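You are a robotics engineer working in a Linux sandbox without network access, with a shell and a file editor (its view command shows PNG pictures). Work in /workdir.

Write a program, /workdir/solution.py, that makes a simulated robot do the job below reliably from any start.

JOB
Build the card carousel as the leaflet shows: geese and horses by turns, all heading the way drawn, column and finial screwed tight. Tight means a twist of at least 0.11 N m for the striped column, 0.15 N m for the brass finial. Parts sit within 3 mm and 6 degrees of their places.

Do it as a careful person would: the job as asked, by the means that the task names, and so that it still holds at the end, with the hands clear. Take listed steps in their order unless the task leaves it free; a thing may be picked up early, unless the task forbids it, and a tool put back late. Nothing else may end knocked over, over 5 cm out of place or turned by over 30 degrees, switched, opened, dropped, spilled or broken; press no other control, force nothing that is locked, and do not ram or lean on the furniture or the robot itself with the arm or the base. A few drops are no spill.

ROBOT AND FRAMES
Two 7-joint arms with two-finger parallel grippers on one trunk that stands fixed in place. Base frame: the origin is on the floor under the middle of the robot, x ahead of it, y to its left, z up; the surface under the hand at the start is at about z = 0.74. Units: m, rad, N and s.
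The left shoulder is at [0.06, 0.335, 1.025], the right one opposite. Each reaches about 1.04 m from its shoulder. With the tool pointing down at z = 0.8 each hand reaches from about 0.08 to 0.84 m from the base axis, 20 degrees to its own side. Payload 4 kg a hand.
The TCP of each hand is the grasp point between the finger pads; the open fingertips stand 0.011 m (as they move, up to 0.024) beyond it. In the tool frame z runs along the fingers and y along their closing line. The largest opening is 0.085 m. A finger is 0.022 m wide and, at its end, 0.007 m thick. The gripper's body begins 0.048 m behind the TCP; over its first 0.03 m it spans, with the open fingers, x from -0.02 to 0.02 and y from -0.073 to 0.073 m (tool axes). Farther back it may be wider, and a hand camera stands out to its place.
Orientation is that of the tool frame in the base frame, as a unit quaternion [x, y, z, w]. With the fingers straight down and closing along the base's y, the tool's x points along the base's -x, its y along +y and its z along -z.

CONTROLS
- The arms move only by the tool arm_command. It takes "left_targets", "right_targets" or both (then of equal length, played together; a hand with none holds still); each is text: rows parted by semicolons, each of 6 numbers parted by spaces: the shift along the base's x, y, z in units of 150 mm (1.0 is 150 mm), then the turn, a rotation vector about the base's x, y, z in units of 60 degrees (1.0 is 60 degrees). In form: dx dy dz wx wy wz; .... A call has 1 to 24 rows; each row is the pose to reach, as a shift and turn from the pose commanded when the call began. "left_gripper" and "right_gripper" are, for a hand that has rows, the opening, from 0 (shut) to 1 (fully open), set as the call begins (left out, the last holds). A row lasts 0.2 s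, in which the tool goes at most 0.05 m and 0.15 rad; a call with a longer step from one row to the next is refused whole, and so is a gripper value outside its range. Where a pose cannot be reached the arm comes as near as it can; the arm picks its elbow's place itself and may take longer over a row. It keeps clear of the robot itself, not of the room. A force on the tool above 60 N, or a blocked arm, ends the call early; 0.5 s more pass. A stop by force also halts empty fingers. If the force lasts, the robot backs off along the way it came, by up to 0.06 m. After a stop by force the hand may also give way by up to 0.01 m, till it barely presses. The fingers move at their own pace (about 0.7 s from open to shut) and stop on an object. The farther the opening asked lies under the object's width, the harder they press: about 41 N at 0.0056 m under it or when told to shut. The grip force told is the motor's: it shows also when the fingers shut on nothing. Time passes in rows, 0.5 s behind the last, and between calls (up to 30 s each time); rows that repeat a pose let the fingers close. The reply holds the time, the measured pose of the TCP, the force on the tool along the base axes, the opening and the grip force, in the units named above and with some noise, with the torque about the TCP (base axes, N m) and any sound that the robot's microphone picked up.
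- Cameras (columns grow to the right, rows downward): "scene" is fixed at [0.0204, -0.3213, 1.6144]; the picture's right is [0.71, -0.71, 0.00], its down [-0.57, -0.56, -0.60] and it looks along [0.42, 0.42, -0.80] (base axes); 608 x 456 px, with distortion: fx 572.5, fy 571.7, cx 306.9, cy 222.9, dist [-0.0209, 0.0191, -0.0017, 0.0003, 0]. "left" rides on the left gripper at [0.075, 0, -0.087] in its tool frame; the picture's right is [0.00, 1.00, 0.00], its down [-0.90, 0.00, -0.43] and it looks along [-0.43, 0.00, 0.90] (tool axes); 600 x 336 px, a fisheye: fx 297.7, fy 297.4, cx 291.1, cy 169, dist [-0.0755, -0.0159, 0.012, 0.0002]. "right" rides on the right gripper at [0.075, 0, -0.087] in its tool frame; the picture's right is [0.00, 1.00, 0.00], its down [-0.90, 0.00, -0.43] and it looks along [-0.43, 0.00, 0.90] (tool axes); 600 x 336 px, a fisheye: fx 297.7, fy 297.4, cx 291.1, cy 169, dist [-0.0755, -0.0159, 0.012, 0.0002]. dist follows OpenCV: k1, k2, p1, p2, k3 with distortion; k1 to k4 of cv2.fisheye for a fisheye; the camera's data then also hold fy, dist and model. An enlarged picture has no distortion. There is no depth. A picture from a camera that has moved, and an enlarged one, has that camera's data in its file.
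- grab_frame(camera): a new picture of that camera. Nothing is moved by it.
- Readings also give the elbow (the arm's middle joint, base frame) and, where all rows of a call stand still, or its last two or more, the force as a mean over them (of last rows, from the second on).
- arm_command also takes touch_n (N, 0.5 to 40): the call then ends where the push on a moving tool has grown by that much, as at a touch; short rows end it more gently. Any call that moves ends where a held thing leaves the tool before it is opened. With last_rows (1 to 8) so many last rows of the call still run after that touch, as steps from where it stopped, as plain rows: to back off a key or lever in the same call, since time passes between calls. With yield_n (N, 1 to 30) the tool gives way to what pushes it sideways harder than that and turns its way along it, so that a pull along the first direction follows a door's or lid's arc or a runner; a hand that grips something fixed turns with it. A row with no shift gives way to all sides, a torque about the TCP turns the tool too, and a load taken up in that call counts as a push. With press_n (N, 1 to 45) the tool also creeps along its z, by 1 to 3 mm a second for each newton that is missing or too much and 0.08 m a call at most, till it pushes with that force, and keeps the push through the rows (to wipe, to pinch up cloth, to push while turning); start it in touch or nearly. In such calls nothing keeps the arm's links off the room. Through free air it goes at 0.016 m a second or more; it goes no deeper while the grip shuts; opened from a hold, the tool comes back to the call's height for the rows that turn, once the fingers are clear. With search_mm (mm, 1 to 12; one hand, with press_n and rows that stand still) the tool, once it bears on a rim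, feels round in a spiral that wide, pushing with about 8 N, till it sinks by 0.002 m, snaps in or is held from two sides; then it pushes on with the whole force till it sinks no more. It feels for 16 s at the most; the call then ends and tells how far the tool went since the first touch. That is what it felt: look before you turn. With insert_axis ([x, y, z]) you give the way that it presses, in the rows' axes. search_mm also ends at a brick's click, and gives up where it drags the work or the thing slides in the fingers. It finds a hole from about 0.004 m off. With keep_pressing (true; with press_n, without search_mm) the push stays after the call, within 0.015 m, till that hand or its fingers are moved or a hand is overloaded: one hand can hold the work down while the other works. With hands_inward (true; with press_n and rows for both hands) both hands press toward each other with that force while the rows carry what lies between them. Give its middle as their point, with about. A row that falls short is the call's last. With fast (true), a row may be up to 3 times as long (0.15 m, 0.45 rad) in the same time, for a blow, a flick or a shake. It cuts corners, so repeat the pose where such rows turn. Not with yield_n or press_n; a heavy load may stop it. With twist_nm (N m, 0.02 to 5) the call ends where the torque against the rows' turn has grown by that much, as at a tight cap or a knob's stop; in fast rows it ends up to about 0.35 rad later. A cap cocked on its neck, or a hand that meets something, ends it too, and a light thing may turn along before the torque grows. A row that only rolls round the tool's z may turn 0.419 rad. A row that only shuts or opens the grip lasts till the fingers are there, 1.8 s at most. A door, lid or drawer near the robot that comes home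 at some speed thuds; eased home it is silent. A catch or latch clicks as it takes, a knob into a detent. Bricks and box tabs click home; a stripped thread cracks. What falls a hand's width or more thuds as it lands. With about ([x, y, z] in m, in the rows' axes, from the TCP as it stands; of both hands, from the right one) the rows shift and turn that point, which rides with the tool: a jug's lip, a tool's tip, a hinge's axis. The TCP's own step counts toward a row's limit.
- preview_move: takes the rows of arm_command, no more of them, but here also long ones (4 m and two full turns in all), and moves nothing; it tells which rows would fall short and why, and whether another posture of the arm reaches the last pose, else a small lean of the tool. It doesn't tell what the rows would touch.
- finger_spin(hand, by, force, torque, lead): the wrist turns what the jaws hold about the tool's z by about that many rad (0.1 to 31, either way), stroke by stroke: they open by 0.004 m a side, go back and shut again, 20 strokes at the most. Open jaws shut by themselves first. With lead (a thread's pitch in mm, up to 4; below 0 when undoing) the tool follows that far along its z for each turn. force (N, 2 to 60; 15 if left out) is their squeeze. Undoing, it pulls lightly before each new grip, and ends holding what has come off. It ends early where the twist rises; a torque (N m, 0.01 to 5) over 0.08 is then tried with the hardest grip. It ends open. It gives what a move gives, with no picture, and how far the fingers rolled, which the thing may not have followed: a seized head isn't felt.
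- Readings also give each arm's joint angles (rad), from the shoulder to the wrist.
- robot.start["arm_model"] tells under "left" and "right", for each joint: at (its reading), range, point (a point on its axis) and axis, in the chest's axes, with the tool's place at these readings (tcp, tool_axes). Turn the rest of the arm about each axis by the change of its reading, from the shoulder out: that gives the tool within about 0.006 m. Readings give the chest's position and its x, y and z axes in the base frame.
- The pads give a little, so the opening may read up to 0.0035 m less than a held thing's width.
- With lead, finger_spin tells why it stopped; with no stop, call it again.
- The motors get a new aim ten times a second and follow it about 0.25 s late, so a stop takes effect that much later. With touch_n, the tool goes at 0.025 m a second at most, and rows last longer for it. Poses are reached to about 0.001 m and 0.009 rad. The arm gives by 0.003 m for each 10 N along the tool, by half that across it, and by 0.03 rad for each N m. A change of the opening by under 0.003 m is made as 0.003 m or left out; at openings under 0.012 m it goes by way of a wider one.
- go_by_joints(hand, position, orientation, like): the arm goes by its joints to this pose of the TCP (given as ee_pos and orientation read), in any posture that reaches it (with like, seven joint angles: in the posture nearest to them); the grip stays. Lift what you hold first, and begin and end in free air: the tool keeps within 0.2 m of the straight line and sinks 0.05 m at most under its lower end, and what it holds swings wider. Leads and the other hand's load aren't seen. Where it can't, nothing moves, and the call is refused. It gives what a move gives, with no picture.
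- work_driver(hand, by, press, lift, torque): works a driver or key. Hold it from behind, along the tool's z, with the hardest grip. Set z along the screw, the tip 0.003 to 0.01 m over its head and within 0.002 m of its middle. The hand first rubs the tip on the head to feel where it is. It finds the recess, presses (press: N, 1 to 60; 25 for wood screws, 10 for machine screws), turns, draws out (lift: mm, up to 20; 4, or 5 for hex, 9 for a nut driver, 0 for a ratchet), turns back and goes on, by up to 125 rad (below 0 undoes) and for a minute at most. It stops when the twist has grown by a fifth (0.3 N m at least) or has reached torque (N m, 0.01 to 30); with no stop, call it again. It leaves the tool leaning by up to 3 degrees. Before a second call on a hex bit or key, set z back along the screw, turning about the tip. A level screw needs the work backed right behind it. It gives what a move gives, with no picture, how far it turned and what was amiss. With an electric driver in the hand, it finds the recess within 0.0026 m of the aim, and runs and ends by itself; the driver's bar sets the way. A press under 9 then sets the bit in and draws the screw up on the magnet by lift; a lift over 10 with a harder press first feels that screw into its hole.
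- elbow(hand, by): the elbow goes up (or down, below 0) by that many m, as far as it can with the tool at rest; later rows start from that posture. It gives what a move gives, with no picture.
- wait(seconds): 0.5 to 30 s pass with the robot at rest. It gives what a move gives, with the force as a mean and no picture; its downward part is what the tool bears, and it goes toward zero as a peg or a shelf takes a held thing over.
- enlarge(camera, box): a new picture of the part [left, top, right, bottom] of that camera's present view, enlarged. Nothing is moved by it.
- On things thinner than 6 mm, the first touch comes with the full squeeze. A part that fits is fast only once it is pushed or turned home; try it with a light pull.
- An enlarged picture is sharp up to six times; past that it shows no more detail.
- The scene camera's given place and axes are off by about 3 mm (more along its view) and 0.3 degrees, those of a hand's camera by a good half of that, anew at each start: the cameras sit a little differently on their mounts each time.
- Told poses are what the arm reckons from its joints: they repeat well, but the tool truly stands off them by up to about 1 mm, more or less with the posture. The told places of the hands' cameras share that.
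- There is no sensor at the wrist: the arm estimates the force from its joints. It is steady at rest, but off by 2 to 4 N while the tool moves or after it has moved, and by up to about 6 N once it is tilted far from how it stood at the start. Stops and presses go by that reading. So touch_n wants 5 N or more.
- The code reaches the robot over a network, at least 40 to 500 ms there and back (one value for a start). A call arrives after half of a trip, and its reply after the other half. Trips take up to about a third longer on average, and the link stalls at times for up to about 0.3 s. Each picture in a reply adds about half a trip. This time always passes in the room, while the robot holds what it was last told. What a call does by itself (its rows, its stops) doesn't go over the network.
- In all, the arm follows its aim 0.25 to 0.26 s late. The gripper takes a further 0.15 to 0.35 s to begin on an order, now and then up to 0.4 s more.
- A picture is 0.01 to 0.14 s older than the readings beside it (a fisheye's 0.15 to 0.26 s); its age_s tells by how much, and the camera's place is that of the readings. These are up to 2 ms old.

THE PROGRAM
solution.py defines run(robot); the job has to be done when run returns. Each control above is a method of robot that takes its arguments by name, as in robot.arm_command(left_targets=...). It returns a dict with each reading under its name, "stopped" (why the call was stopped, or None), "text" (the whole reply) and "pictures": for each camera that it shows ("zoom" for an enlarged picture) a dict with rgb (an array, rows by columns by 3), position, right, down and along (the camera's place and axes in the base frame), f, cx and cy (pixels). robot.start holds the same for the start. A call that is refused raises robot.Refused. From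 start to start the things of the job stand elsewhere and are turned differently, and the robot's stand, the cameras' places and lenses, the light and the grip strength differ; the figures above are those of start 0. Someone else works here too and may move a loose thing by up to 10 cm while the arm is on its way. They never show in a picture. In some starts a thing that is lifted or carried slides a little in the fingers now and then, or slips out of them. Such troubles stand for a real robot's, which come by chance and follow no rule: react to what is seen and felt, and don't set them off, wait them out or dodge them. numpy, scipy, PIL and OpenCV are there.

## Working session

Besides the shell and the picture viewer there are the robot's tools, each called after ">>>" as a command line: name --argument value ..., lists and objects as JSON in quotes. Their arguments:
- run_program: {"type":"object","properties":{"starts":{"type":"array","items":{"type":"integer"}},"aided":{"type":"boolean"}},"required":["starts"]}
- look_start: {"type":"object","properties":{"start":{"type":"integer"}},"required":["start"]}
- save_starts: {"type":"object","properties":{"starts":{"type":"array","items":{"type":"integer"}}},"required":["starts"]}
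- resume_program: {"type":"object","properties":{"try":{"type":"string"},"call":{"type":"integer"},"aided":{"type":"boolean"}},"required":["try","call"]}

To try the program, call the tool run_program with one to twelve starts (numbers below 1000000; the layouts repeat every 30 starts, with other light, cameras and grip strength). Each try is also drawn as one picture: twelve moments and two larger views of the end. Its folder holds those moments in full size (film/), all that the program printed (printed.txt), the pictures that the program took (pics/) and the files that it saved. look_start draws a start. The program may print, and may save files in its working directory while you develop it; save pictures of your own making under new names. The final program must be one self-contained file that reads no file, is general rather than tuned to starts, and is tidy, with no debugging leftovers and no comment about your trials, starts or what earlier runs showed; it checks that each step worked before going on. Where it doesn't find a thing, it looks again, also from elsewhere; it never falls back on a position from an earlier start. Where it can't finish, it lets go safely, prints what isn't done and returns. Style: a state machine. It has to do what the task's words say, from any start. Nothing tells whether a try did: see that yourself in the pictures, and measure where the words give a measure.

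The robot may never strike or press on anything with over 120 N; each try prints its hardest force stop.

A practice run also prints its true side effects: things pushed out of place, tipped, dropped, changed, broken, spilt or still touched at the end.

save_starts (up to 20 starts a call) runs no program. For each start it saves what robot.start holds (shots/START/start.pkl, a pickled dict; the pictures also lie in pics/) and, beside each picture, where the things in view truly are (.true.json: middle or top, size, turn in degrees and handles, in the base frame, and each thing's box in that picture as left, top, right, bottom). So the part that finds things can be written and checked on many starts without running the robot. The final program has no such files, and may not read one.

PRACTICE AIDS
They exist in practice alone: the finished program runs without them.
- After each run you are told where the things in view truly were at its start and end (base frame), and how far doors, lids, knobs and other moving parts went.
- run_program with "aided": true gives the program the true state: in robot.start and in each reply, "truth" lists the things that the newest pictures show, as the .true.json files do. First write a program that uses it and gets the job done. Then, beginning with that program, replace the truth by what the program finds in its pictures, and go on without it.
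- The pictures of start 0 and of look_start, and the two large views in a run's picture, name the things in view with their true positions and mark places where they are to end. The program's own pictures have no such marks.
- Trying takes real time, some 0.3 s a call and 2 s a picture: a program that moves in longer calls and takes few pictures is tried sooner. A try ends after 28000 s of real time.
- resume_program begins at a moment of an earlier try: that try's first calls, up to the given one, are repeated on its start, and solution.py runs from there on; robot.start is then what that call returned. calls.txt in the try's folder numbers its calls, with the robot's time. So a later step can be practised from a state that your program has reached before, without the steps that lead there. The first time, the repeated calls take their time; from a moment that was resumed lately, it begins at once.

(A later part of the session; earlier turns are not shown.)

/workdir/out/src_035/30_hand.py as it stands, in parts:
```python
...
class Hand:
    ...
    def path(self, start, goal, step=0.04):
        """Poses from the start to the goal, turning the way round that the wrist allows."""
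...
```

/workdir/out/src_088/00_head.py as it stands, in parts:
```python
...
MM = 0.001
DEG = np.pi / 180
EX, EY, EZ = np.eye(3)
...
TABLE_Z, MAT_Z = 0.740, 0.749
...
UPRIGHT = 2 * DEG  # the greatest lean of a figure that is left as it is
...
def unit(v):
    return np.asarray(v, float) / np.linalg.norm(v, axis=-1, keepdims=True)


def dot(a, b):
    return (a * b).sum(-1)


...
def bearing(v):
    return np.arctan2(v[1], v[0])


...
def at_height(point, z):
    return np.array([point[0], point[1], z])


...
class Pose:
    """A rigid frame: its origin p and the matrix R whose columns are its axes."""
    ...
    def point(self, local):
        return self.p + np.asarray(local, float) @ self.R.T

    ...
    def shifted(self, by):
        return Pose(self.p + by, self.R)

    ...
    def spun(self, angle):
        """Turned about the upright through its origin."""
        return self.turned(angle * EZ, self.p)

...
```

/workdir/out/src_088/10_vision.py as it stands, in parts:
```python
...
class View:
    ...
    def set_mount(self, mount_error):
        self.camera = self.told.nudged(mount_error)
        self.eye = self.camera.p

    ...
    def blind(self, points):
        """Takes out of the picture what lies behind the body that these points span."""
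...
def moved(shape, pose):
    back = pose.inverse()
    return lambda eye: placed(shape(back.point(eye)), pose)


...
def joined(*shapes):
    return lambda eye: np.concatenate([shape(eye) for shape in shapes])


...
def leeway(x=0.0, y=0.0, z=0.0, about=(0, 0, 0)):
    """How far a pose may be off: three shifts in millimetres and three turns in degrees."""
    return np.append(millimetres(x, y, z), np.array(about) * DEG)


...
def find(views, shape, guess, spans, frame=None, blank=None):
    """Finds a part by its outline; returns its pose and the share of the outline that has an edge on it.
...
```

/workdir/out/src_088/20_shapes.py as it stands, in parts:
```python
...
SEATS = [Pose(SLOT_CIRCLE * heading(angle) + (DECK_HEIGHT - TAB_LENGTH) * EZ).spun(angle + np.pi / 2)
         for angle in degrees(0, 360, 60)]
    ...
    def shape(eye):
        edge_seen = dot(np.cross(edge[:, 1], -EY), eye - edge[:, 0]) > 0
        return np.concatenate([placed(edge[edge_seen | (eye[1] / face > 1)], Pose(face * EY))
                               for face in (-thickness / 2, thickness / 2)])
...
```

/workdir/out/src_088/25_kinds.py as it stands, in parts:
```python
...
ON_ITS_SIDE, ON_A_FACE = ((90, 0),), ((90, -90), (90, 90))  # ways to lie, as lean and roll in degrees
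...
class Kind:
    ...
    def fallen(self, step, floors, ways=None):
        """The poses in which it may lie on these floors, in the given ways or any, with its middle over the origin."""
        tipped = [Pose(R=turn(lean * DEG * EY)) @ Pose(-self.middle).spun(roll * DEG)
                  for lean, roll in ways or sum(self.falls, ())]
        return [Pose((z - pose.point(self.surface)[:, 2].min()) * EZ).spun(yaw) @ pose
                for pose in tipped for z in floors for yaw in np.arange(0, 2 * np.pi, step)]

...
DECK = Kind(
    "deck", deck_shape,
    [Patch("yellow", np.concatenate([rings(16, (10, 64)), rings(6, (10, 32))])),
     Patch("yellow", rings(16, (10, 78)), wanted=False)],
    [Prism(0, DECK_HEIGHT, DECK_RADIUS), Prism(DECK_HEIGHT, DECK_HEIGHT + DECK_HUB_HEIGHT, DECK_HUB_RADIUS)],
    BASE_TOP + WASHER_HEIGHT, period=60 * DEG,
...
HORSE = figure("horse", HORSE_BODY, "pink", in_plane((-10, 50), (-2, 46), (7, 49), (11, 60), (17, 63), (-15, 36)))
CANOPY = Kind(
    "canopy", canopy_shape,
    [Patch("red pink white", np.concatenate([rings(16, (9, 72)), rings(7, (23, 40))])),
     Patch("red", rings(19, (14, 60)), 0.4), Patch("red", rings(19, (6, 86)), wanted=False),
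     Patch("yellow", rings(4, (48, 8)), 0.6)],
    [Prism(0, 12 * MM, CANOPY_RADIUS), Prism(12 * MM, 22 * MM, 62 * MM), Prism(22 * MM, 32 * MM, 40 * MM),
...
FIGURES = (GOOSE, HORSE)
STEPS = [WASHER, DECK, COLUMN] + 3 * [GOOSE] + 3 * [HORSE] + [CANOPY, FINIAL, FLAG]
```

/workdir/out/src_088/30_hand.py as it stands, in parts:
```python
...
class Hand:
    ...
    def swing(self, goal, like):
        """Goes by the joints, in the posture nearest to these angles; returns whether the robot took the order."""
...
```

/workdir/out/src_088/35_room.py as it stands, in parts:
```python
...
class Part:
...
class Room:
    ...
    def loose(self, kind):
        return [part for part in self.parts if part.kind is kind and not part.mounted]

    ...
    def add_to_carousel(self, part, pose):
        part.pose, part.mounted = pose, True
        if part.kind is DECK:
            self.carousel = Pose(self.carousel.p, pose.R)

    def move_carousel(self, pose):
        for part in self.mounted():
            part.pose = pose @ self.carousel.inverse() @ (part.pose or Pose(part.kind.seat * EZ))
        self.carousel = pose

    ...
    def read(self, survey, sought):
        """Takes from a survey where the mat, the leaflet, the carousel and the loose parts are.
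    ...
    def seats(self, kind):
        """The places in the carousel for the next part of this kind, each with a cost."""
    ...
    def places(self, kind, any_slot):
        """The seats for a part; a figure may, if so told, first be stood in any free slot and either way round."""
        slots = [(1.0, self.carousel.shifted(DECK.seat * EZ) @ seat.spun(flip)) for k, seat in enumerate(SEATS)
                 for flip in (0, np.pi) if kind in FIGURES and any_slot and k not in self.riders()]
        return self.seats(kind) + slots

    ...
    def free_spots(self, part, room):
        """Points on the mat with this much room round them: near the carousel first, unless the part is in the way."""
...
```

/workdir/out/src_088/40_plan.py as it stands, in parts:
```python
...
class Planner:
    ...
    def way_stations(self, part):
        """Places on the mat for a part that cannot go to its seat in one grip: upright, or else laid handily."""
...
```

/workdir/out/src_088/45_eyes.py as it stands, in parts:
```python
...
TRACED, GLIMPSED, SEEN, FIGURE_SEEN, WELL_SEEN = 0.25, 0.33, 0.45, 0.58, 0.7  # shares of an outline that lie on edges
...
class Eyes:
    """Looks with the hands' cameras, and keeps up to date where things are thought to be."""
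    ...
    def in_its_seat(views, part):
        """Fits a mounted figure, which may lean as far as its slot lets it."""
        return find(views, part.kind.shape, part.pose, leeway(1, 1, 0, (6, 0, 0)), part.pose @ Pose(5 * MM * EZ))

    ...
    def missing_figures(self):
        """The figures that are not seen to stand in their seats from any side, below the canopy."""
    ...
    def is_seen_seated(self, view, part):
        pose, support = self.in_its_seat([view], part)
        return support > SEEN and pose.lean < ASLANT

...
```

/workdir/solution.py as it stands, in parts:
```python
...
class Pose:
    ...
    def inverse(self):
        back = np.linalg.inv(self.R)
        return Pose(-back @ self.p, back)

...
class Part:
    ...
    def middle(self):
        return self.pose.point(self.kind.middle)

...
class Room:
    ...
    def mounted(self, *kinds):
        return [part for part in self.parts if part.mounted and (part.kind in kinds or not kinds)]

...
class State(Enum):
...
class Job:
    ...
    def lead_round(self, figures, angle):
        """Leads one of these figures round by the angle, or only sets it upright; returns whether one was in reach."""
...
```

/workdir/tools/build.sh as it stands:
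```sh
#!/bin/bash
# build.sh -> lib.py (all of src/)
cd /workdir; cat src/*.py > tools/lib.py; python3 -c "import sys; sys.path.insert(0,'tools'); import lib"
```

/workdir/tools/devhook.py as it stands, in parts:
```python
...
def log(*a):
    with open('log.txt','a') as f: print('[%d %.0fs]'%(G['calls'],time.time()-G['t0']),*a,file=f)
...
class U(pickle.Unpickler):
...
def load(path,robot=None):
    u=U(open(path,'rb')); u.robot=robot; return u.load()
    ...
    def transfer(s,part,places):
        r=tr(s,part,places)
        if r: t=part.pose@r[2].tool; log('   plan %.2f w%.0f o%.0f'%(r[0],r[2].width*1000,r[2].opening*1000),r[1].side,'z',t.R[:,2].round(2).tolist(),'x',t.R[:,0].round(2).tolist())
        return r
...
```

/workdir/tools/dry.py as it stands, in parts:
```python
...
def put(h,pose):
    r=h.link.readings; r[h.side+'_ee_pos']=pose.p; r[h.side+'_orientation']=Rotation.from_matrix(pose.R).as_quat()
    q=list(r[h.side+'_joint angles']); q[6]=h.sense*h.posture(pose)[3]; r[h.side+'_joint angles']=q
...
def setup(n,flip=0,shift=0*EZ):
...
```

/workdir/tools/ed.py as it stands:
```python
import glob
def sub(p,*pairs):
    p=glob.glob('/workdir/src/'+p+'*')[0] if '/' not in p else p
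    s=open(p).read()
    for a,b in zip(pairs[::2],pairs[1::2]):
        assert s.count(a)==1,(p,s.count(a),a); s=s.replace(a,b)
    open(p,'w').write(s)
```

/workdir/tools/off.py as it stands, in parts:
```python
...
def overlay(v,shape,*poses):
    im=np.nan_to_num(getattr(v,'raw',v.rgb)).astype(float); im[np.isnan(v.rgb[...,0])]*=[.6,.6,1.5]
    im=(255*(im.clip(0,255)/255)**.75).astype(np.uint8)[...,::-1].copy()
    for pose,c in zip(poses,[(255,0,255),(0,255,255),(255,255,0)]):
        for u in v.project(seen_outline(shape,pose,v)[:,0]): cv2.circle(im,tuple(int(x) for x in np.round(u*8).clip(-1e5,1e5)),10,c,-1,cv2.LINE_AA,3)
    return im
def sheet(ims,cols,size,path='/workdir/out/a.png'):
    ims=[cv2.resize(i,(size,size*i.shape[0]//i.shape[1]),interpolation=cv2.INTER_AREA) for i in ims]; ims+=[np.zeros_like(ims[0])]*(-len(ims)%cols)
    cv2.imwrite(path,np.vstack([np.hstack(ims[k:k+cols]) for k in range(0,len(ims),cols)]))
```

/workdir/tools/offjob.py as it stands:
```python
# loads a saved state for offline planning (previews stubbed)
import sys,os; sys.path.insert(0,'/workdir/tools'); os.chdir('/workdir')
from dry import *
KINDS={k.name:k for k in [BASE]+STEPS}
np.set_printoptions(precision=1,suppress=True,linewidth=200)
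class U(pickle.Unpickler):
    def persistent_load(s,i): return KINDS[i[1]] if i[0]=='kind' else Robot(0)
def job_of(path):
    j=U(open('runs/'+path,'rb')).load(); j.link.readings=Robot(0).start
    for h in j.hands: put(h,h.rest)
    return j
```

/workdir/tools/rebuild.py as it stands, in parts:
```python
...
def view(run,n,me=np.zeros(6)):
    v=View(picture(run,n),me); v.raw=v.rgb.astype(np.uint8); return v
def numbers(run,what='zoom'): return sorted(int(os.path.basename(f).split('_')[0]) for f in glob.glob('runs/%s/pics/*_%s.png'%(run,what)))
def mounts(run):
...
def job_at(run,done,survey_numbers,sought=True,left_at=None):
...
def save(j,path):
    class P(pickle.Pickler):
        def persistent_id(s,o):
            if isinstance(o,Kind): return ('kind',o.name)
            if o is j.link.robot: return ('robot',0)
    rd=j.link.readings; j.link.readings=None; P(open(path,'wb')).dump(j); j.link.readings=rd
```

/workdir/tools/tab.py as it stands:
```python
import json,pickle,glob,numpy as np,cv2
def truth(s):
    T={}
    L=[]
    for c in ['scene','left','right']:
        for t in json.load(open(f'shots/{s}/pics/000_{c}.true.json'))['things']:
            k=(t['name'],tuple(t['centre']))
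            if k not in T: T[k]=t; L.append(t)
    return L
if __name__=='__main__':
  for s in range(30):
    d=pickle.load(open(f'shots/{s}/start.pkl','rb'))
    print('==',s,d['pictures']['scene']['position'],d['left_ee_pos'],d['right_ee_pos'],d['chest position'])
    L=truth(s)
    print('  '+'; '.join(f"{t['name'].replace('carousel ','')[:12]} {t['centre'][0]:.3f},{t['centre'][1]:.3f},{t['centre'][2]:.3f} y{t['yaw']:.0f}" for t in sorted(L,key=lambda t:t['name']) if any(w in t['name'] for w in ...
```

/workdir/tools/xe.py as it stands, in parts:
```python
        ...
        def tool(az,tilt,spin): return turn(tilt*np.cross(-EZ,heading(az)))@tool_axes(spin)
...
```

View /workdir/out/a.png

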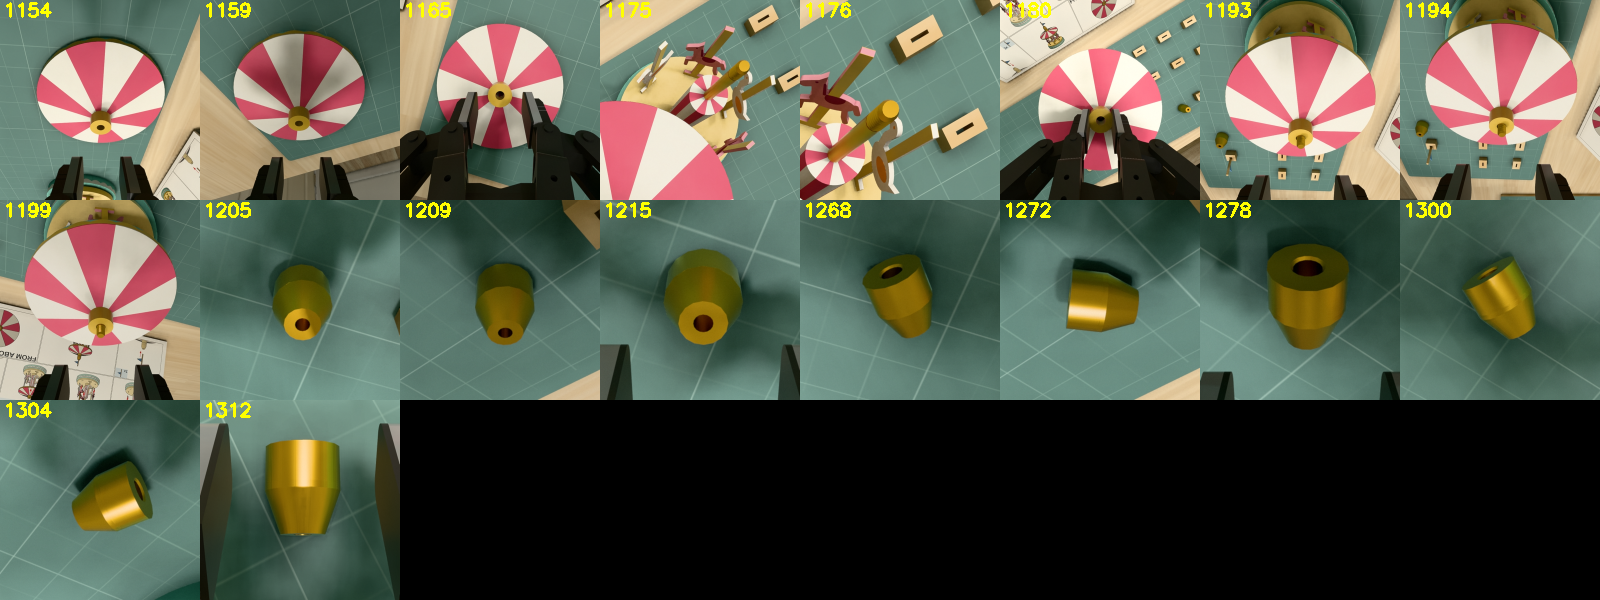

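```bash
cd /workdir && cat > tools/tilt.py <<'E'
# tilt.py RUN ... : signed lean (outward +) of each figure at each look-over
import sys; sys.path.insert(0,'/workdir/tools')
from rebuild import *
import json
def meet(vs):
    A=np.zeros((3,3)); b=np.zeros(3)
    for v in vs:
        d=unit(v.camera.R@np.append((np.array(v.rgb.shape[1::-1])/2-v.middle)/v.f,1)); M=np.eye(3)-np.outer(d,d); A+=M; b+=M@v.eye
    return np.linalg.solve(A,b)
def leans(run,ns,m,covered=True):
    vs=[view(run,n) for n in ns]; c=meet(vs)
    for v in vs:
        v.set_mount(m['left' if v.eye[1]>c[1] else 'right'])
        if covered: v.blind(Pose(at_height(c,CANOPY.seat)).point(CANOPY.surface))
    riders=joined(*[moved(FIGURES[k%2].shape,seat) for k,seat in enumerate(SEATS)])
    p,s=find(vs,disc_shape,Pose(at_height(c,DECK.seat)),leeway(8,8))
    p,s2=find(vs,riders,p,leeway(3,3,0,(0,0,61)))
    out=[]
    for k,seat in enumerate(SEATS):
        q,t=Eyes.in_its_seat(vs,Part(FIGURES[k%2],p@seat)); r=unit(at_height((p@seat).p-p.p,0))
        out.append((round(bearing(r)/DEG),'%s%+.1f(%.2f)'%(FIGURES[k%2].name[0],dot(q.R[:,2],r)/DEG,t)))
    print(run,ns[0],len(ns),'%.2f %.2f'%(s,s2),' '.join('%d:%s'%o for o in sorted(out)),flush=True)
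def groups(run):
    G=[[]]
    for n in numbers(run)[-60:]:
        d=json.load(open('runs/%s/pics/%03d_zoom.json'%(run,n)))
        if d['along'][2]>-0.68 and d['position'][2]>0.87: G[-1].append(n)
        elif G[-1]: G.append([])
    return [g[-6:] for g in G if len(g)>=4]
if __name__=='__main__':
  for run in sys.argv[1:]:
    for g in groups(run)[-2:]: leans(run,g,mounts(run))
E
python - <<'E'
import sys; sys.path.insert(0,'tools')
from tilt import *
leans('088_start160',[1142,1147],mounts('088_start160'),False)
E
ls -d runs/08[018]_* | sed 's/runs.//' | grep -v 157 > /tmp/r.txt; time (head -8 /tmp/r.txt | xargs timeout 400 python tools/tilt.py > /tmp/a.txt 2>&1 & tail -n +9 /tmp/r.txt | xargs timeout 400 python tools/tilt.py > /tmp/b.txt 2>&1; wait); cat /tmp/a.txt /tmp/b.txt
```

```text
088_start160 1142 2 0.67 0.69 -170:h-0.0(0.54) -110:g-0.1(0.67) -50:h+0.1(0.61) 10:g-0.1(0.80) 70:h+0.7(0.50) 130:g+0.0(0.87)
088_start158 1137 6 0.03 0.01 -175:h+9.9(0.01) -115:g-5.8(0.00) -55:h-5.8(0.00) 5:g-5.8(0.00) 65:h+7.6(0.03) 125:g+1.9(0.04)
088_start158 1200 6 0.55 0.37 -177:g+0.1(0.52) -117:h+0.2(0.51) -57:g-0.2(0.49) 3:h+0.1(0.36) 63:g-0.2(0.37) 123:h-0.2(0.35)
088_start159 1366 6 0.00 0.00 -130:h-5.8(0.00) -70:g-5.8(0.00) -10:h-5.8(0.00) 50:g-5.8(0.00) 110:h-5.8(0.00) 170:g-5.8(0.00)
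088_start159 1497 6 0.68 0.37 -127:g+0.0(0.44) -67:h+0.2(0.37) -7:g+0.5(0.27) 53:h+0.3(0.44) 113:g-0.1(0.40) 173:h+0.1(0.39)
088_start160 1408 6 0.74 0.34 -158:h+4.2(0.52) -98:g-0.0(0.54) -38:h+0.3(0.31) 22:g-0.0(0.39) 82:h-0.1(0.39) 142:g+4.3(0.51)
088_start160 1524 6 0.70 0.39 -162:h+4.1(0.66) -102:g-0.1(0.57) -42:h+0.3(0.52) 18:g+0.0(0.44) 78:h+0.3(0.40) 138:g+4.2(0.50)
088_start161 1101 6 0.56 0.49 -166:g-0.0(0.66) -106:h+0.1(0.52) -46:g+0.0(0.54) 14:h-0.1(0.47) 74:g+0.5(0.33) 134:h-0.0(0.42)
088_start161 1224 6 0.53 0.48 -169:g-0.0(0.58) -109:h+0.1(0.49) -49:g+0.1(0.60) 11:h-0.1(0.45) 71:g+0.6(0.37) 131:h-0.1(0.41)
088_start162 901 6 0.08 0.04 -178:g+5.9(0.02) -118:h-5.5(0.01) -58:g-5.3(0.01) 2:h+4.1(0.07) 62:g-0.4(0.10) 122:h+4.5(0.03)
088_start162 970 6 0.68 0.42 -158:g+0.0(0.47) -98:h+0.2(0.51) -38:g+0.1(0.42) 22:h-0.1(0.38) 82:g+0.2(0.36) 142:h+0.4(0.24)
real	3m4.582s
user	3m7.837s
sys	0m13.641s
```

```bash
cd /workdir && python - <<'E'
import sys; sys.path.insert(0,'tools')
from tilt import *
run='088_start160'; m=mounts(run); ims=[]
c=np.array([.5632,-.0794,0])
riders=joined(*[moved(FIGURES[k%2].shape,seat) for k,seat in enumerate(SEATS)])
for n in (1175,1194,1199,1357):
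    v=view(run,n); v.set_mount(m['left' if n<1300 else 'right'])
    ims.append(overlay(v,riders,Pose(at_height(c,DECK.seat)).spun(10*DEG)))
sheet(ims,2,700)
E
sed -n '1150,1400p' runs/088_start160/calls.txt | grep -v preview | awk '{print $1,$2,$4}' | head -0; cat runs/082_start118/tilts.txt | tail -5 | cut -c1-200; grep -n "tilts" -B3 -A6 tools/devhook.py | head -40
```

```text
372 STRAIGHTEN horse grip ['right_gripper'] [(-170, 'go', 0, np.float64(51.8)), (-108, 'ho', 0, np.float64(51.2)), (-49, 'go', 0, np.float64(51.4)), (70, 'go', 0, np.float64(52.6))]
373 STRAIGHTEN horse grip ['right_gripper'] [(-170, 'go', 0, np.float64(51.8)), (-108, 'ho', 4, np.float64(48.0)), (-49, 'go', 0, np.float64(51.4)), (70, 'go', 0, np.float64(52.6))]
387 STRAIGHTEN horse grip ['right_gripper'] [(-170, 'go', 0, np.float64(51.8)), (-109, 'ho', 0, np.float64(51.3)), (-49, 'go', 0, np.float64(52.0)), (71, 'go', 0, np.float64(52.5))]
428 MOUNT horse grip ['right_gripper'] [(-170, 'go', 0, np.float64(51.4)), (-109, 'ho', 0, np.float64(51.8)), (-49, 'go', 0, np.float64(51.5)), (11, 'ho', 3, np.float64(54.5)), (71, 'go', 0, np.float6
446 STRAIGHTEN horse grip ['left_gripper'] [(-170, 'go', 0, np.float64(52.4)), (-109, 'ho', 0, np.float64(52.1)), (-50, 'go', 0, np.float64(51.7)), (12, 'ho', 0, np.float64(51.6)), (72, 'go', 0, np.fl
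63-            c=j.room.carousel.p; F=sorted((round(bearing(np.array(t['centre'])-c)/DEG),t['name'][-5:-3],t['tilt'],round(float(level_distance(t["centre"],c))*1000)) for t in r['truth'] if t['name'][-4:] in('oose','orse') and level_distance(t['centre'],c)<.07 and t['centre'][2]<.83)
64-            key=sum(f[2]>2 for f in F),len(F)
65-            if key!=G.get('key') and (key[0] or G.get('key',(0,))[0]):
66:                with open('tilts.txt','a') as f: print(G['calls'],j.state.name,cur().name,sys._getframe(2).f_code.co_name,list(opts)[:1],F,file=f)
67-            G['key']=key
68-        if side and (r[side+'_joint angles'][5]<.15 or control=='go_by_joints'): log('      JOINTS',side,control,np.round(r[side+'_joint angles'],2).tolist())
69-        if control=='grab_frame' and j.room.load and j.room.load.hand.side==a['camera']:
70-            ld=j.room.load; v=View(r['pictures'][a['camera']],ld.hand.mount_error)
71-            log('      glance foot',(ld.pose(v.tool).p*1000).round(2).tolist())
72-        if G['after']: G['after'](j,control,a,r)
```

View /workdir/out/a.png

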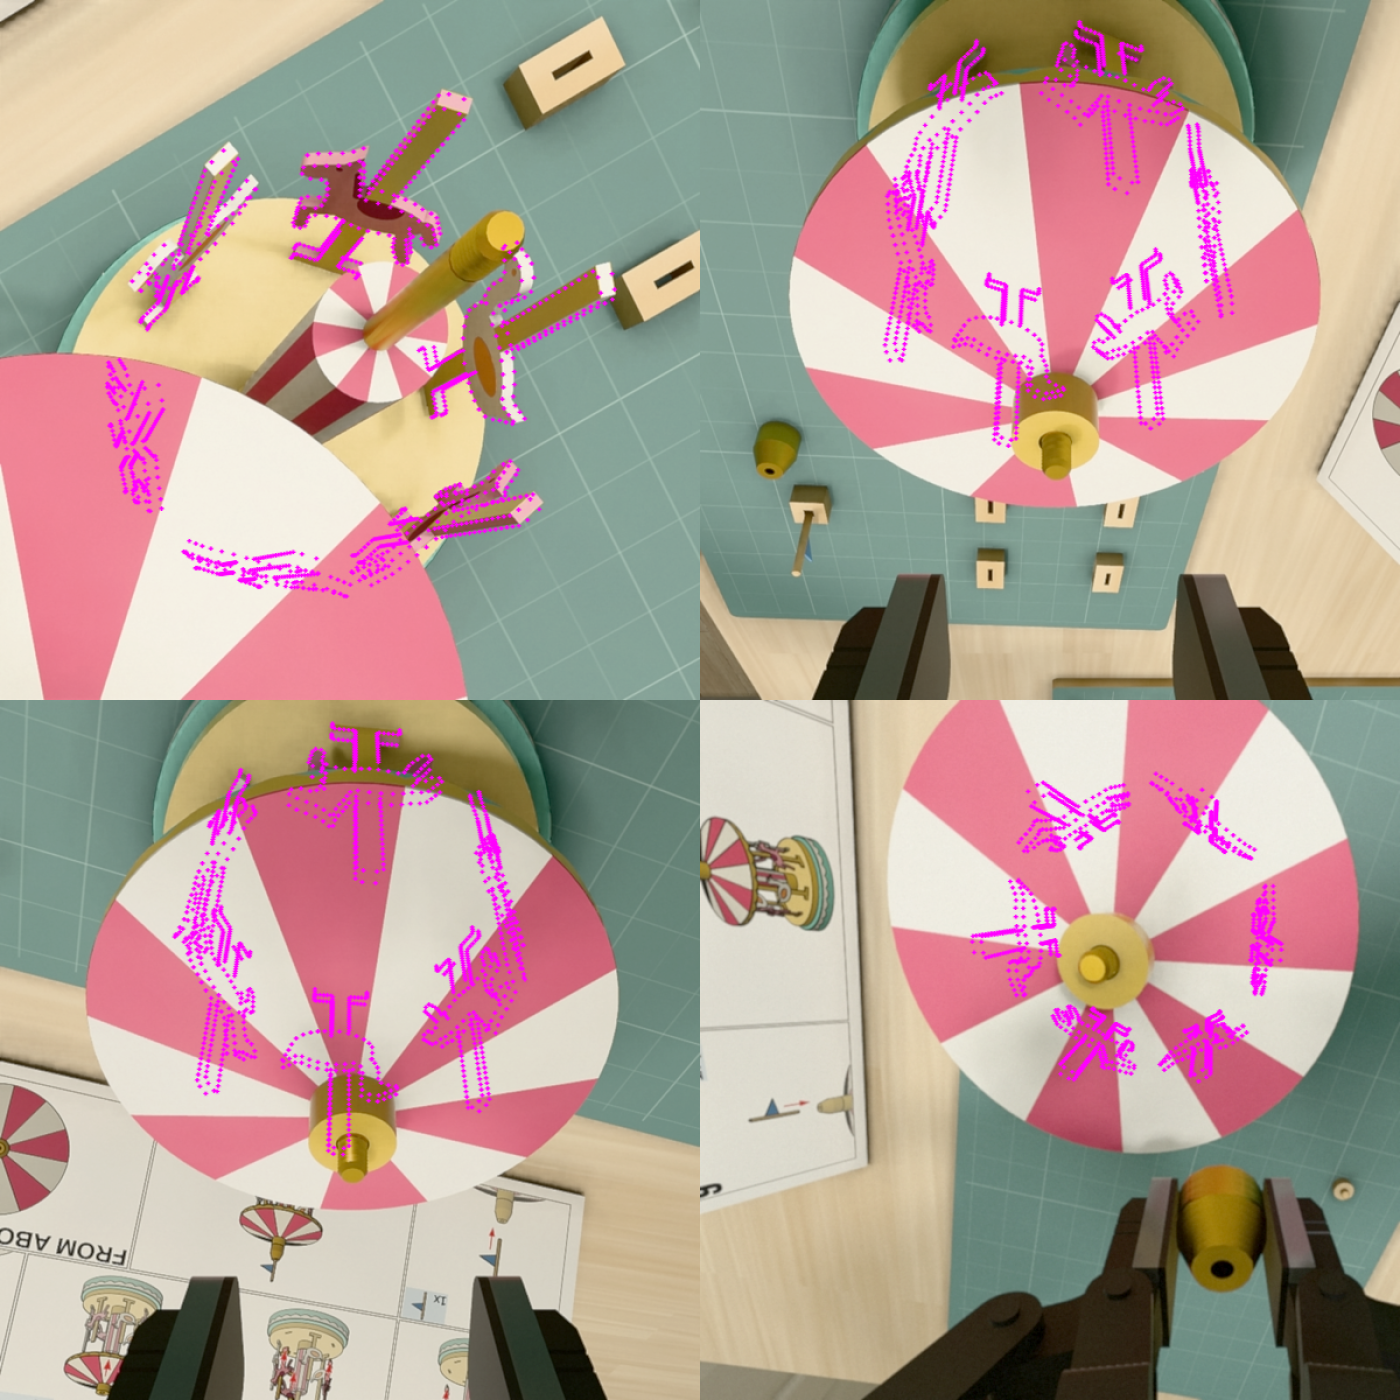

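```bash
cd /workdir && grep -n "def way_out" -A6 src/*.py; cat > /tmp/e.py <<'E'
import sys; sys.path.insert(0,'tools')
from ed import sub
sub('25_kinds','''LEANING = ((0, 0), (20, -90), (20, 90), (55, -90), (55, 90))
''','''LEANING = ((0, 0), (20, -90), (20, 90), (55, -90), (55, 90))
KEELING = ((85, -38), (85, 38), (100, -142), (100, 142))  # on an edge, and bound to end on a face
''')
sub('40_plan','''        """Places on the mat for a part that cannot go to its seat in one grip: upright, or else laid handily."""
''','''        """Places on the mat for a part that cannot go to its seat in one grip: upright, or else laid handily.

        A figure is never left on an edge, where it may tip its pole down so far that no grip can stand it up.
        """
''','''        for spot in self.room.free_spots(part, kind.size + 20 * MM)[:12] if part.lying else []:
            for pose in [pose for pose in kind.fallen(30 * DEG, (floor,)) if pose.lean > 70 * DEG]:
''','''        laid = kind.fallen(30 * DEG, (floor,), ON_A_FACE + KEELING if kind in FIGURES else None)
        for spot in self.room.free_spots(part, kind.size + 20 * MM)[:12] if part.lying else []:
            for pose in [pose for pose in laid if pose.lean > 70 * DEG]:
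''')
sub('45_eyes','''    def missing_figures(self):
        """The figures that are not seen to stand in their seats from any side, below the canopy."""
''','''    def misplaced_figures(self):
        """The figures below the canopy that plainly lean, or that are not seen in their seats from any side."""
''','''        return [part for part in figures if not any(self.is_seen_seated(view, part) for view in views)]
''','''        return [part for part in figures
                if self.is_seen_leaning(views, part) or not any(self.is_seen_seated(view, part) for view in views)]

    def is_seen_leaning(self, views, part):
        pose, support = self.in_its_seat(views, part)
        return support > TRACED and pose.lean > 1.5 * UPRIGHT
''')
sub('50_job','''        """Looks under the canopy whether all figures have stayed in their seats."""
        self.looked_over = True
        missing = self.eyes.missing_figures()
        for part in missing:
''','''        """Looks under the canopy whether all figures have stayed upright in their seats."""
        self.looked_over = True
        misplaced = self.eyes.misplaced_figures()
        for part in misplaced:
''','''        if missing:
''','''        if misplaced:
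''')
E
python /tmp/e.py; awk 'length>120' src/*.py; bash tools/build.sh; cat tools/sol.sh; sed -n 1,40p tools/dry.py; sed -n '476,487p;516,520p' runs/088_start157/calls.txt; ls runs/088_start157/pics | grep -E "^5[2-7]._(left|right).png" | tr '\n' ' '; sed -n '75,140p' tools/devhook.py
```

```text
src/30_hand.py:42:def way_out(tool):
src/30_hand.py-43-    """The steepest direction in which open fingers leave a thing without brushing it, scaled to a rise of 1."""
src/30_hand.py-44-    closing = tool.R[:, 1]
src/30_hand.py-45-    return (EZ - closing[2] * closing) / (1 - closing[2] ** 2)
src/30_hand.py-46-
src/30_hand.py-47-
src/30_hand.py-48-def thinned(way, step, angle):
#!/bin/bash
# sol.sh ["RUN/state.pkl ..."] [stop expr] [statement on job j]  -> dev stub (the state is chosen by the start's number)
cd /workdir; bash tools/build.sh
cat > solution.py <<F
import sys,os; sys.path.insert(0,'/workdir/tools')
import devhook
from lib import *
def run(robot):
    devhook.G['stop']=lambda j: ${2:-sum(j.troubles.values())>0}
    start=os.getcwd().split('_start')[-1]
    states=['/workdir/runs/'+s for s in "$1".split() if '_start%s/'%start in s]
    j=devhook.make(robot,states[0] if states else None)
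    ${3:-pass}
    j.run()
F
# planner feasibility on the true layouts (previews stubbed)
import sys,time,pickle; sys.path.insert(0,'/workdir/tools')
from lib import *
from tab import truth
import glob
def leaflets():
    L={}
    for s in range(30):
        for t in truth(s):
            if 'leaflet' in t['name']: L[s]=t
    for f in glob.glob('runs/01[56]_*/survey.pkl'):
        for o in pickle.load(open(f,'rb')):
            for t in o['truth']:
                if 'leaflet' in t['name']: L[int(f[-13:-11])%30]=t
    return L
import os
if not os.path.exists('out/leaflets.pkl'): pickle.dump(leaflets(),open('out/leaflets.pkl','wb'))
LF=pickle.load(open('out/leaflets.pkl','rb'))
class Robot:
    def __init__(s,n): s.start=pickle.load(open(f'shots/{n}/start.pkl','rb'))
def put(h,pose):
    r=h.link.readings; r[h.side+'_ee_pos']=pose.p; r[h.side+'_orientation']=Rotation.from_matrix(pose.R).as_quat()
    q=list(r[h.side+'_joint angles']); q[6]=h.sense*h.posture(pose)[3]; r[h.side+'_joint angles']=q
WORST=[0]
def follow(h,way,step=0):
    WORST[0]=max(WORST[0],h.strain(way).max()); put(h,way[-1])
Hand.can_follow=lambda *a: True
Hand.follow=follow
def setup(n,flip=0,shift=0*EZ):
    job=Job(Robot(n)); room=job.room; T=truth(n); g=lambda w:[t for t in T if t['name'].split()[-1]==w]
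    b=g('base')[0]; yaw=(b['yaw']+90)*DEG
    room.mat=Pose(at_height(b['centre'],MAT_Z)-0.055*heading(yaw)).spun(yaw)
    l=LF.get(n,dict(centre=np.array(b['centre'])+[0.28,0,0],yaw=-90)); ly=(l['yaw']+90)*DEG
    room.leaflet=Pose(at_height(l['centre'],TABLE_Z)-0.0975*heading(ly)).spun(ly)
    room.move_carousel(Pose(at_height(b['centre'],0)+shift))
    for kind in dict.fromkeys(STEPS):
        for part,t in zip(room.loose(kind),g(kind.name)):
            part.pose=Pose(at_height(t['centre'],kind.rests[0])).spun(t['yaw']*DEG)
            if kind is FLAG: part.pose=part.pose@Pose(-0.0115*EX)
            if kind is COLUMN and t['tilt']>45: part.pose=Pose(t['centre']).spun(t['yaw']*DEG+flip*np.pi)@LAID@Pose(-kind.middle)
476 713.7 s preview_move
477 713.9 s preview_move
478 714.5 s preview_move
479 718.5 s arm_command
480 719.8 s arm_command
481 722.3 s arm_command
482 722.5 s preview_move
483 725.2 s arm_command
484 725.4 s preview_move
485 725.6 s preview_move
486 729.4 s arm_command
487 729.6 s grab_frame
516 753.3 s preview_move
517 756.6 s arm_command
518 756.8 s grab_frame
519 781.3 s preview_move
520 781.5 s preview_move
536_left.png 540_left.png 544_left.png 548_left.png 555_right.png 559_right.png 563_right.png 567_right.png     for st in State:
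        if st is State.DONE: continue
        def wrapped(s,f=getattr(Job,st.name.lower()),st=st):
            if s.state is not st: return f(s)
            log('==',st.name,cur().name,s.step,'t=%.0f'%s.link.readings['t'],'previews',G['previews'])
            if st in (State.FIND,State.FINISH) and s.step and G['truth']:
                T=[t for L in G['truth'].values() for c,t in L if c>G['calls']-8]; T={(t['name'],round(bearing(np.array(t['centre'])-s.room.carousel.p)*3/np.pi+.01)*(t['name'][9:12]!='dec')):t for t in T}
                log('   truth',[(t['name'][9:12],round(t['centre'][2]*1000),t['tilt']) for t in T.values() if t['name'][9:12] in('goo','hor','dec') and level_distance(t['centre'],s.room.carousel.p)<.07])
            if G['stop'] and G['stop'](s): return State.DONE
            views=s.eyes.views; s.eyes.views=[] if s.calibrated else views; rd=s.link.readings; s.link.readings=None
            G['dump']=(G['calls'],G['previews'])
            dump(s,'state_%04d.pkl'%(G['calls']+G['previews'])); s.eyes.views=views; s.link.readings=rd
            try: return f(s)
            except Trouble as t: log('!! TROUBLE',t); raise
        setattr(Job,st.name.lower(),wrapped)
    rv=Eyes.read_views
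    def read_views(s,*a):
        j=G['job']
        if G['pics']: pickle.dump([(h.side,v.raw,{k:x for k,x in v.__dict__.items() if k not in('rgb','raw')}) for h,v in s.views],open('views%d.pkl'%s.surveys,'wb'))
        if sum(j.troubles.values()):
            T={(t['name'],tuple(t['centre'])):t for L in G['truth'].values() for c,t in L if c>G['calls']-26}; pickle.dump(list(T.values()),open('truth%d.pkl'%s.surveys,'wb'))
            log('   TRUTH',[(t['centre'],t['yaw'],t['tilt']) for t in T.values() if t['name'].endswith(cur().name)])
        rv(s,*a); log('   mat',s.room.mat.p*1000,round(s.room.mat.yaw/DEG),'leaflet',s.room.leaflet.p*1000,round(s.room.leaflet.yaw/DEG),'; '.join('%s %s'%(p.kind.name,(p.middle*1000).round() if p.pose else None) for p in s.room.parts if not p.mounted or p.kind is BASE))
    Eyes.read_views=read_views
    tr=Planner.transfer
    def transfer(s,part,places):
        r=tr(s,part,places)
        if r: t=part.pose@r[2].tool; log('   plan %.2f w%.0f o%.0f'%(r[0],r[2].width*1000,r[2].opening*1000),r[1].side,'z',t.R[:,2].round(2).tolist(),'x',t.R[:,0].round(2).tolist())
        return r
    Planner.transfer=transfer
install()
def make(robot,state=None):
    G.update(n=0,calls=0,previews=0,truth={},t0=time.time())
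    if state:
        job=load(state,robot); job.link.readings=robot.start; G['calls']=int(state[-8:-4])
    else: job=Job(robot)
    G['job']=job
    if 't' not in robot.start or 'left_ee_pos' not in robot.start: job.link.call('wait',seconds=0.5)
    return job
def run(robot,state=None): make(robot,state).run()
def inject(plans):
    "opens the fingers once, at a random moment of carrying, in the given steps"
    start=int(os.getcwd().split('_start')[-1]); rnd=np.random.default_rng(start); todo={k:rnd.integers(0,4) for k in plans.get(start,[])}; send0=Hand.send
    def send(s,rows,**o):
        j=G['job']; load=j.room.load_of(s)
        if load and not o and len(rows)>2 and j.state in(State.MOUNT,State.RELAY) and j.step in todo and sys._getframe(1).f_code.co_name=='follow':
            todo[j.step]-=1
            if todo[j.step]<0:
                del todo[j.step]; k=int(rnd.integers(1,len(rows))); send0(s,rows[:k]); log('DROP',load.part.kind.name,load.pose().p*1000)
                more=[np.append(r[:3]-rows[k-1][:3],np.zeros(3)) for r in rows[k:k+3]]
                send0(s,more,**{s.side+'_gripper':load.grip.opening/FULL_OPENING}); s.shift(.02*way_out(s.pose)); s.grip(0)
                return 'the held thing left the tool (injected)'
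        return send0(s,rows,**o)
    Hand.send=send
def false_alarm(j):
    "the first look-over reports a horse as missing"
    real=Eyes.missing_figures
    def once(s):
        found=real(s); Eyes.missing_figures=real; log('FAKE ALARM; real:',len(found))
        return found or s.room.mounted(HORSE)[:1]
    Eyes.missing_figures=once
```

```bash
cd /workdir && sed -i 's/missing_figures/misplaced_figures/g' tools/devhook.py && python - <<'E'
s=open('tools/dry.py').read()
s=s.replace("Hand.follow=follow\n","Hand.follow=follow\ndef swing(h,goal,like): put(h,goal); return True\nHand.swing=swing\n",1)
open('tools/dry.py','w').write(s)
E
cat > tools/keel.py <<'E'
from offjob import *
rnd=np.random.default_rng(int(sys.argv[1]))
for k in range(int(sys.argv[2])):
    n=7 if k%2==0 else int(rnd.integers(30)); j=setup(n); room=j.room
    if any(p.pose is None for p in room.parts): continue
    for kind in STEPS[:6]:
        part=room.loose(kind)[0]; room.add_to_carousel(part,room.seats(kind)[0][1]); part.checked=True
    room.move_carousel(room.carousel.spun(rnd.uniform(0,6)))
    part=j.part=room.loose(HORSE)[0]; spots=room.free_spots(part,.07); ways=HORSE.fallen(10*DEG,(MAT_Z-.006,),((109,180),))
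    part.pose=ways[rnd.integers(len(ways))].shifted(at_height(spots[rnd.integers(min(10,len(spots)))],0))
    t=time.time(); direct=j.planner.transfer(part,room.places(HORSE,True)); W=j.planner.way_stations(part); plan=j.planner.transfer(part,W)
    msg='%d direct %s plan %s'%(n,bool(direct),plan and round(plan[0],1))
    if plan:
        c,place=j.planner.place(plan[1],part,plan[2],W); tool=place@plan[2].tool
        msg+=' lean %.0f toolz %s y %s grip z %.0f'%(place.lean/DEG,tool.R[:,2].round(2).tolist(),tool.R[2,1].round(2),plan[2].tool.point(.02*EZ)[2]/MM)
        for face in ON_A_FACE:
            part.pose=HORSE.fallen(7,(MAT_Z,),(face,))[0]; part.pose=Pose(at_height(place.point(HORSE.middle),0)).spun(bearing(place.R[:,2]))@part.pose
            d=j.planner.transfer(part,room.places(HORSE,True)); msg+=' then %s'%(d and round(d[0],1))
    print(msg,'%.0fs'%(time.time()-t),flush=True)
E
cd tools; (timeout 150 python keel.py 1 8 > /tmp/a.txt 2>&1 & timeout 150 python keel.py 2 8 > /tmp/b.txt 2>&1; wait); tail -12 /tmp/a.txt; tail -12 /tmp/b.txt
```

```text
7 direct False plan 3.3 lean 100 toolz [-0.19, -0.58, -0.79] y 0.61 grip z 89 then None then None 3s
1 direct False plan 3.2 lean 100 toolz [-0.27, -0.59, -0.76] y 0.61 grip z 90 then 1.4 then 2.4 2s
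7 direct False plan 3.1 lean 100 toolz [-0.45, 0.4, -0.79] y -0.61 grip z 89 then 1.3 then 2.3 3s
24 direct False plan 3.1 lean 100 toolz [-0.45, -0.4, -0.79] y 0.61 grip z 89 then 0.7 then 1.7 2s
7 direct False plan 3.3 lean 100 toolz [-0.27, 0.59, -0.76] y 0.61 grip z 90 then 1.0 then 2.0 2s
25 direct False plan 3.2 lean 100 toolz [-0.45, -0.4, -0.79] y 0.61 grip z 89 then 0.8 then 1.8 2s
7 direct False plan 3.3 lean 100 toolz [-0.27, 0.59, -0.76] y -0.61 grip z 90 then 1.2 then 2.2 3s
13 direct False plan 3.8 lean 100 toolz [-0.45, -0.4, -0.79] y -0.61 grip z 89 then 1.1 then 2.1 2s
7 direct False plan 3.1 lean 100 toolz [-0.19, -0.58, -0.79] y 0.61 grip z 89 then 0.8 then 1.8 2s
12 direct False plan 3.0 lean 100 toolz [-0.45, -0.4, -0.79] y 0.61 grip z 89 then 0.9 then 1.9 2s
7 direct False plan 3.2 lean 100 toolz [-0.19, -0.58, -0.79] y 0.61 grip z 89 then 0.8 then 1.8 2s
5 direct False plan 3.6 lean 100 toolz [-0.58, -0.19, -0.79] y -0.61 grip z 89 then None then None 4s
7 direct False plan 3.4 lean 100 toolz [-0.27, 0.59, -0.76] y -0.61 grip z 90 then 1.2 then 2.2 3s
7 direct False plan 3.2 lean 100 toolz [-0.45, 0.4, -0.79] y -0.61 grip z 89 then 1.4 then 2.4 3s
7 direct False plan 3.3 lean 100 toolz [-0.19, -0.58, -0.79] y 0.61 grip z 89 then 1.0 then 2.0 2s
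18 direct False plan 3.6 lean 100 toolz [-0.19, -0.58, -0.79] y 0.61 grip z 89 then 1.4 then 2.4 3s
```

```bash
cd /workdir && cat >> tools/devhook.py <<'E'
def tip_one(j):
    "makes one figure lean after the last review before the canopy"
    real=Job.review
    def once(s):
        nxt=real(s)
        if nxt is State.FIND:
            Job.review=real; f=min(s.room.mounted(*FIGURES),key=lambda p:p.pose.p[0]); s.part=f
            off=Pose(f.pose.R.T@unit(at_height(f.pose.p-s.room.carousel.p,0))*4.5*MM); f.pose=f.pose@off
            log('TIPPING',s.lead_round([f],0.0)); f.pose=f.pose@off.inverse(); s.part=None
        return nxt
    Job.review=once
E
python - <<'E'
import sys; sys.path.insert(0,'tools')
from rebuild import *
j=job_at('088_start157',6,[536,540,544,548,555,559,563,567],left_at=Pose([.5,-.25,.9]))
j.state=State.SURVEY; j.troubles[j.step]=1; j.eyes.surveys=1
print(j.part.kind.name,j.part.middle.round(3).tolist(),len(j.room.holders))
save(j,'runs/088_start157/state_0483.pkl')
E
bash tools/sol.sh "088_start157/state_0483.pkl" "sum(j.troubles.values())>5" "devhook.tip_one(j)"; cat solution.py
```

```text
horse [0.465, -0.259, 0.772] 8
import sys,os; sys.path.insert(0,'/workdir/tools')
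import devhook
from lib import *
def run(robot):
    devhook.G['stop']=lambda j: sum(j.troubles.values())>5
    start=os.getcwd().split('_start')[-1]
    states=['/workdir/runs/'+s for s in "088_start157/state_0483.pkl".split() if '_start%s/'%start in s]
    j=devhook.make(robot,states[0] if states else None)
    devhook.tip_one(j)
    j.run()
```

>>> resume_program --try "088_start157" --call 483 --aided true

```text
start 157: the program ran to its end; ended at 2984 s after 1323 calls; force stops 0; side effects: none; picture: runs/089_start157/film.png
truly, at the start (base frame, m): carousel base middle [0.555, -0.13, 0.78], turned -90.0 degrees; plastic washer middle [0.39, 0.005, 0.759], turned -90.0 degrees; carousel deck middle [0.42, 0.125, 0.762], turned -90.0 degrees; carousel goose middle [0.53, -0.285, 0.801], turned -90.0 degrees; carousel horse middle [0.53, -0.36, 0.801], turned -90.0 degrees; carousel goose middle [0.61, -0.435, 0.801], turned -90.0 degrees; carousel horse middle [0.61, -0.285, 0.801], turned -90.0 degrees; carousel goose middle [0.61, -0.36, 0.801], turned -90.0 degrees; carousel horse middle [0.53, -0.435, 0.801], turned -90.0 degrees; striped canopy middle [0.582, 0.135, 0.773], turned -90.0 degrees; pennant flag middle [0.42, -0.383, 0.777], turned -90.0 degrees; striped column middle [0.703, -0.034, 0.755], turned -30.0 degrees; brass finial middle [0.423, -0.329, 0.762], turned 105.0 degrees; carousel project board middle [0.5, -0.13, 0.751], turned -90.0 degrees; carousel leaflet middle [0.835, -0.161, 0.873], turned -92.0 degrees; tree layer middle [0.626, -0.715, 0.799], turned -90.0 degrees
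truly, at the end (base frame, m): carousel base middle [0.553, -0.127, 0.78], turned -116.0 degrees; carousel deck middle [0.553, -0.127, 0.786], turned -9.0 degrees; carousel goose middle [0.504, -0.146, 0.824], turned -69.0 degrees; carousel horse middle [0.601, -0.108, 0.824], turned 111.0 degrees; carousel goose middle [0.56, -0.076, 0.824], turned 171.0 degrees; carousel horse middle [0.545, -0.179, 0.824], turned -9.0 degrees; carousel goose middle [0.593, -0.16, 0.824], turned 51.0 degrees; carousel horse middle [0.514, -0.097, 0.824], turned -129.0 degrees; striped canopy middle [0.553, -0.127, 0.896], turned 28.0 degrees; pennant flag middle [0.553, -0.14, 0.962], turned -91.0 degrees; striped column middle [0.553, -0.127, 0.865], turned -37.0 degrees; brass finial middle [0.553, -0.127, 0.933], turned 94.0 degrees; tree layer middle [0.626, -0.715, 0.799], turned -90.0 degrees; battery light bar middle [0.579, -0.715, 0.757], turned -90.0 degrees; scalloped mount middle [0.674, -0.715, 0.799], turned -90.0 degrees
FIND: the horse is not in sight
MOUNT: the right arm did not get through: stopped in row 5 (right hand): the held thing left the tool; the commanded pose is now the measured one
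PICK: the fingers did not close on the canopy
Not done: horse
```

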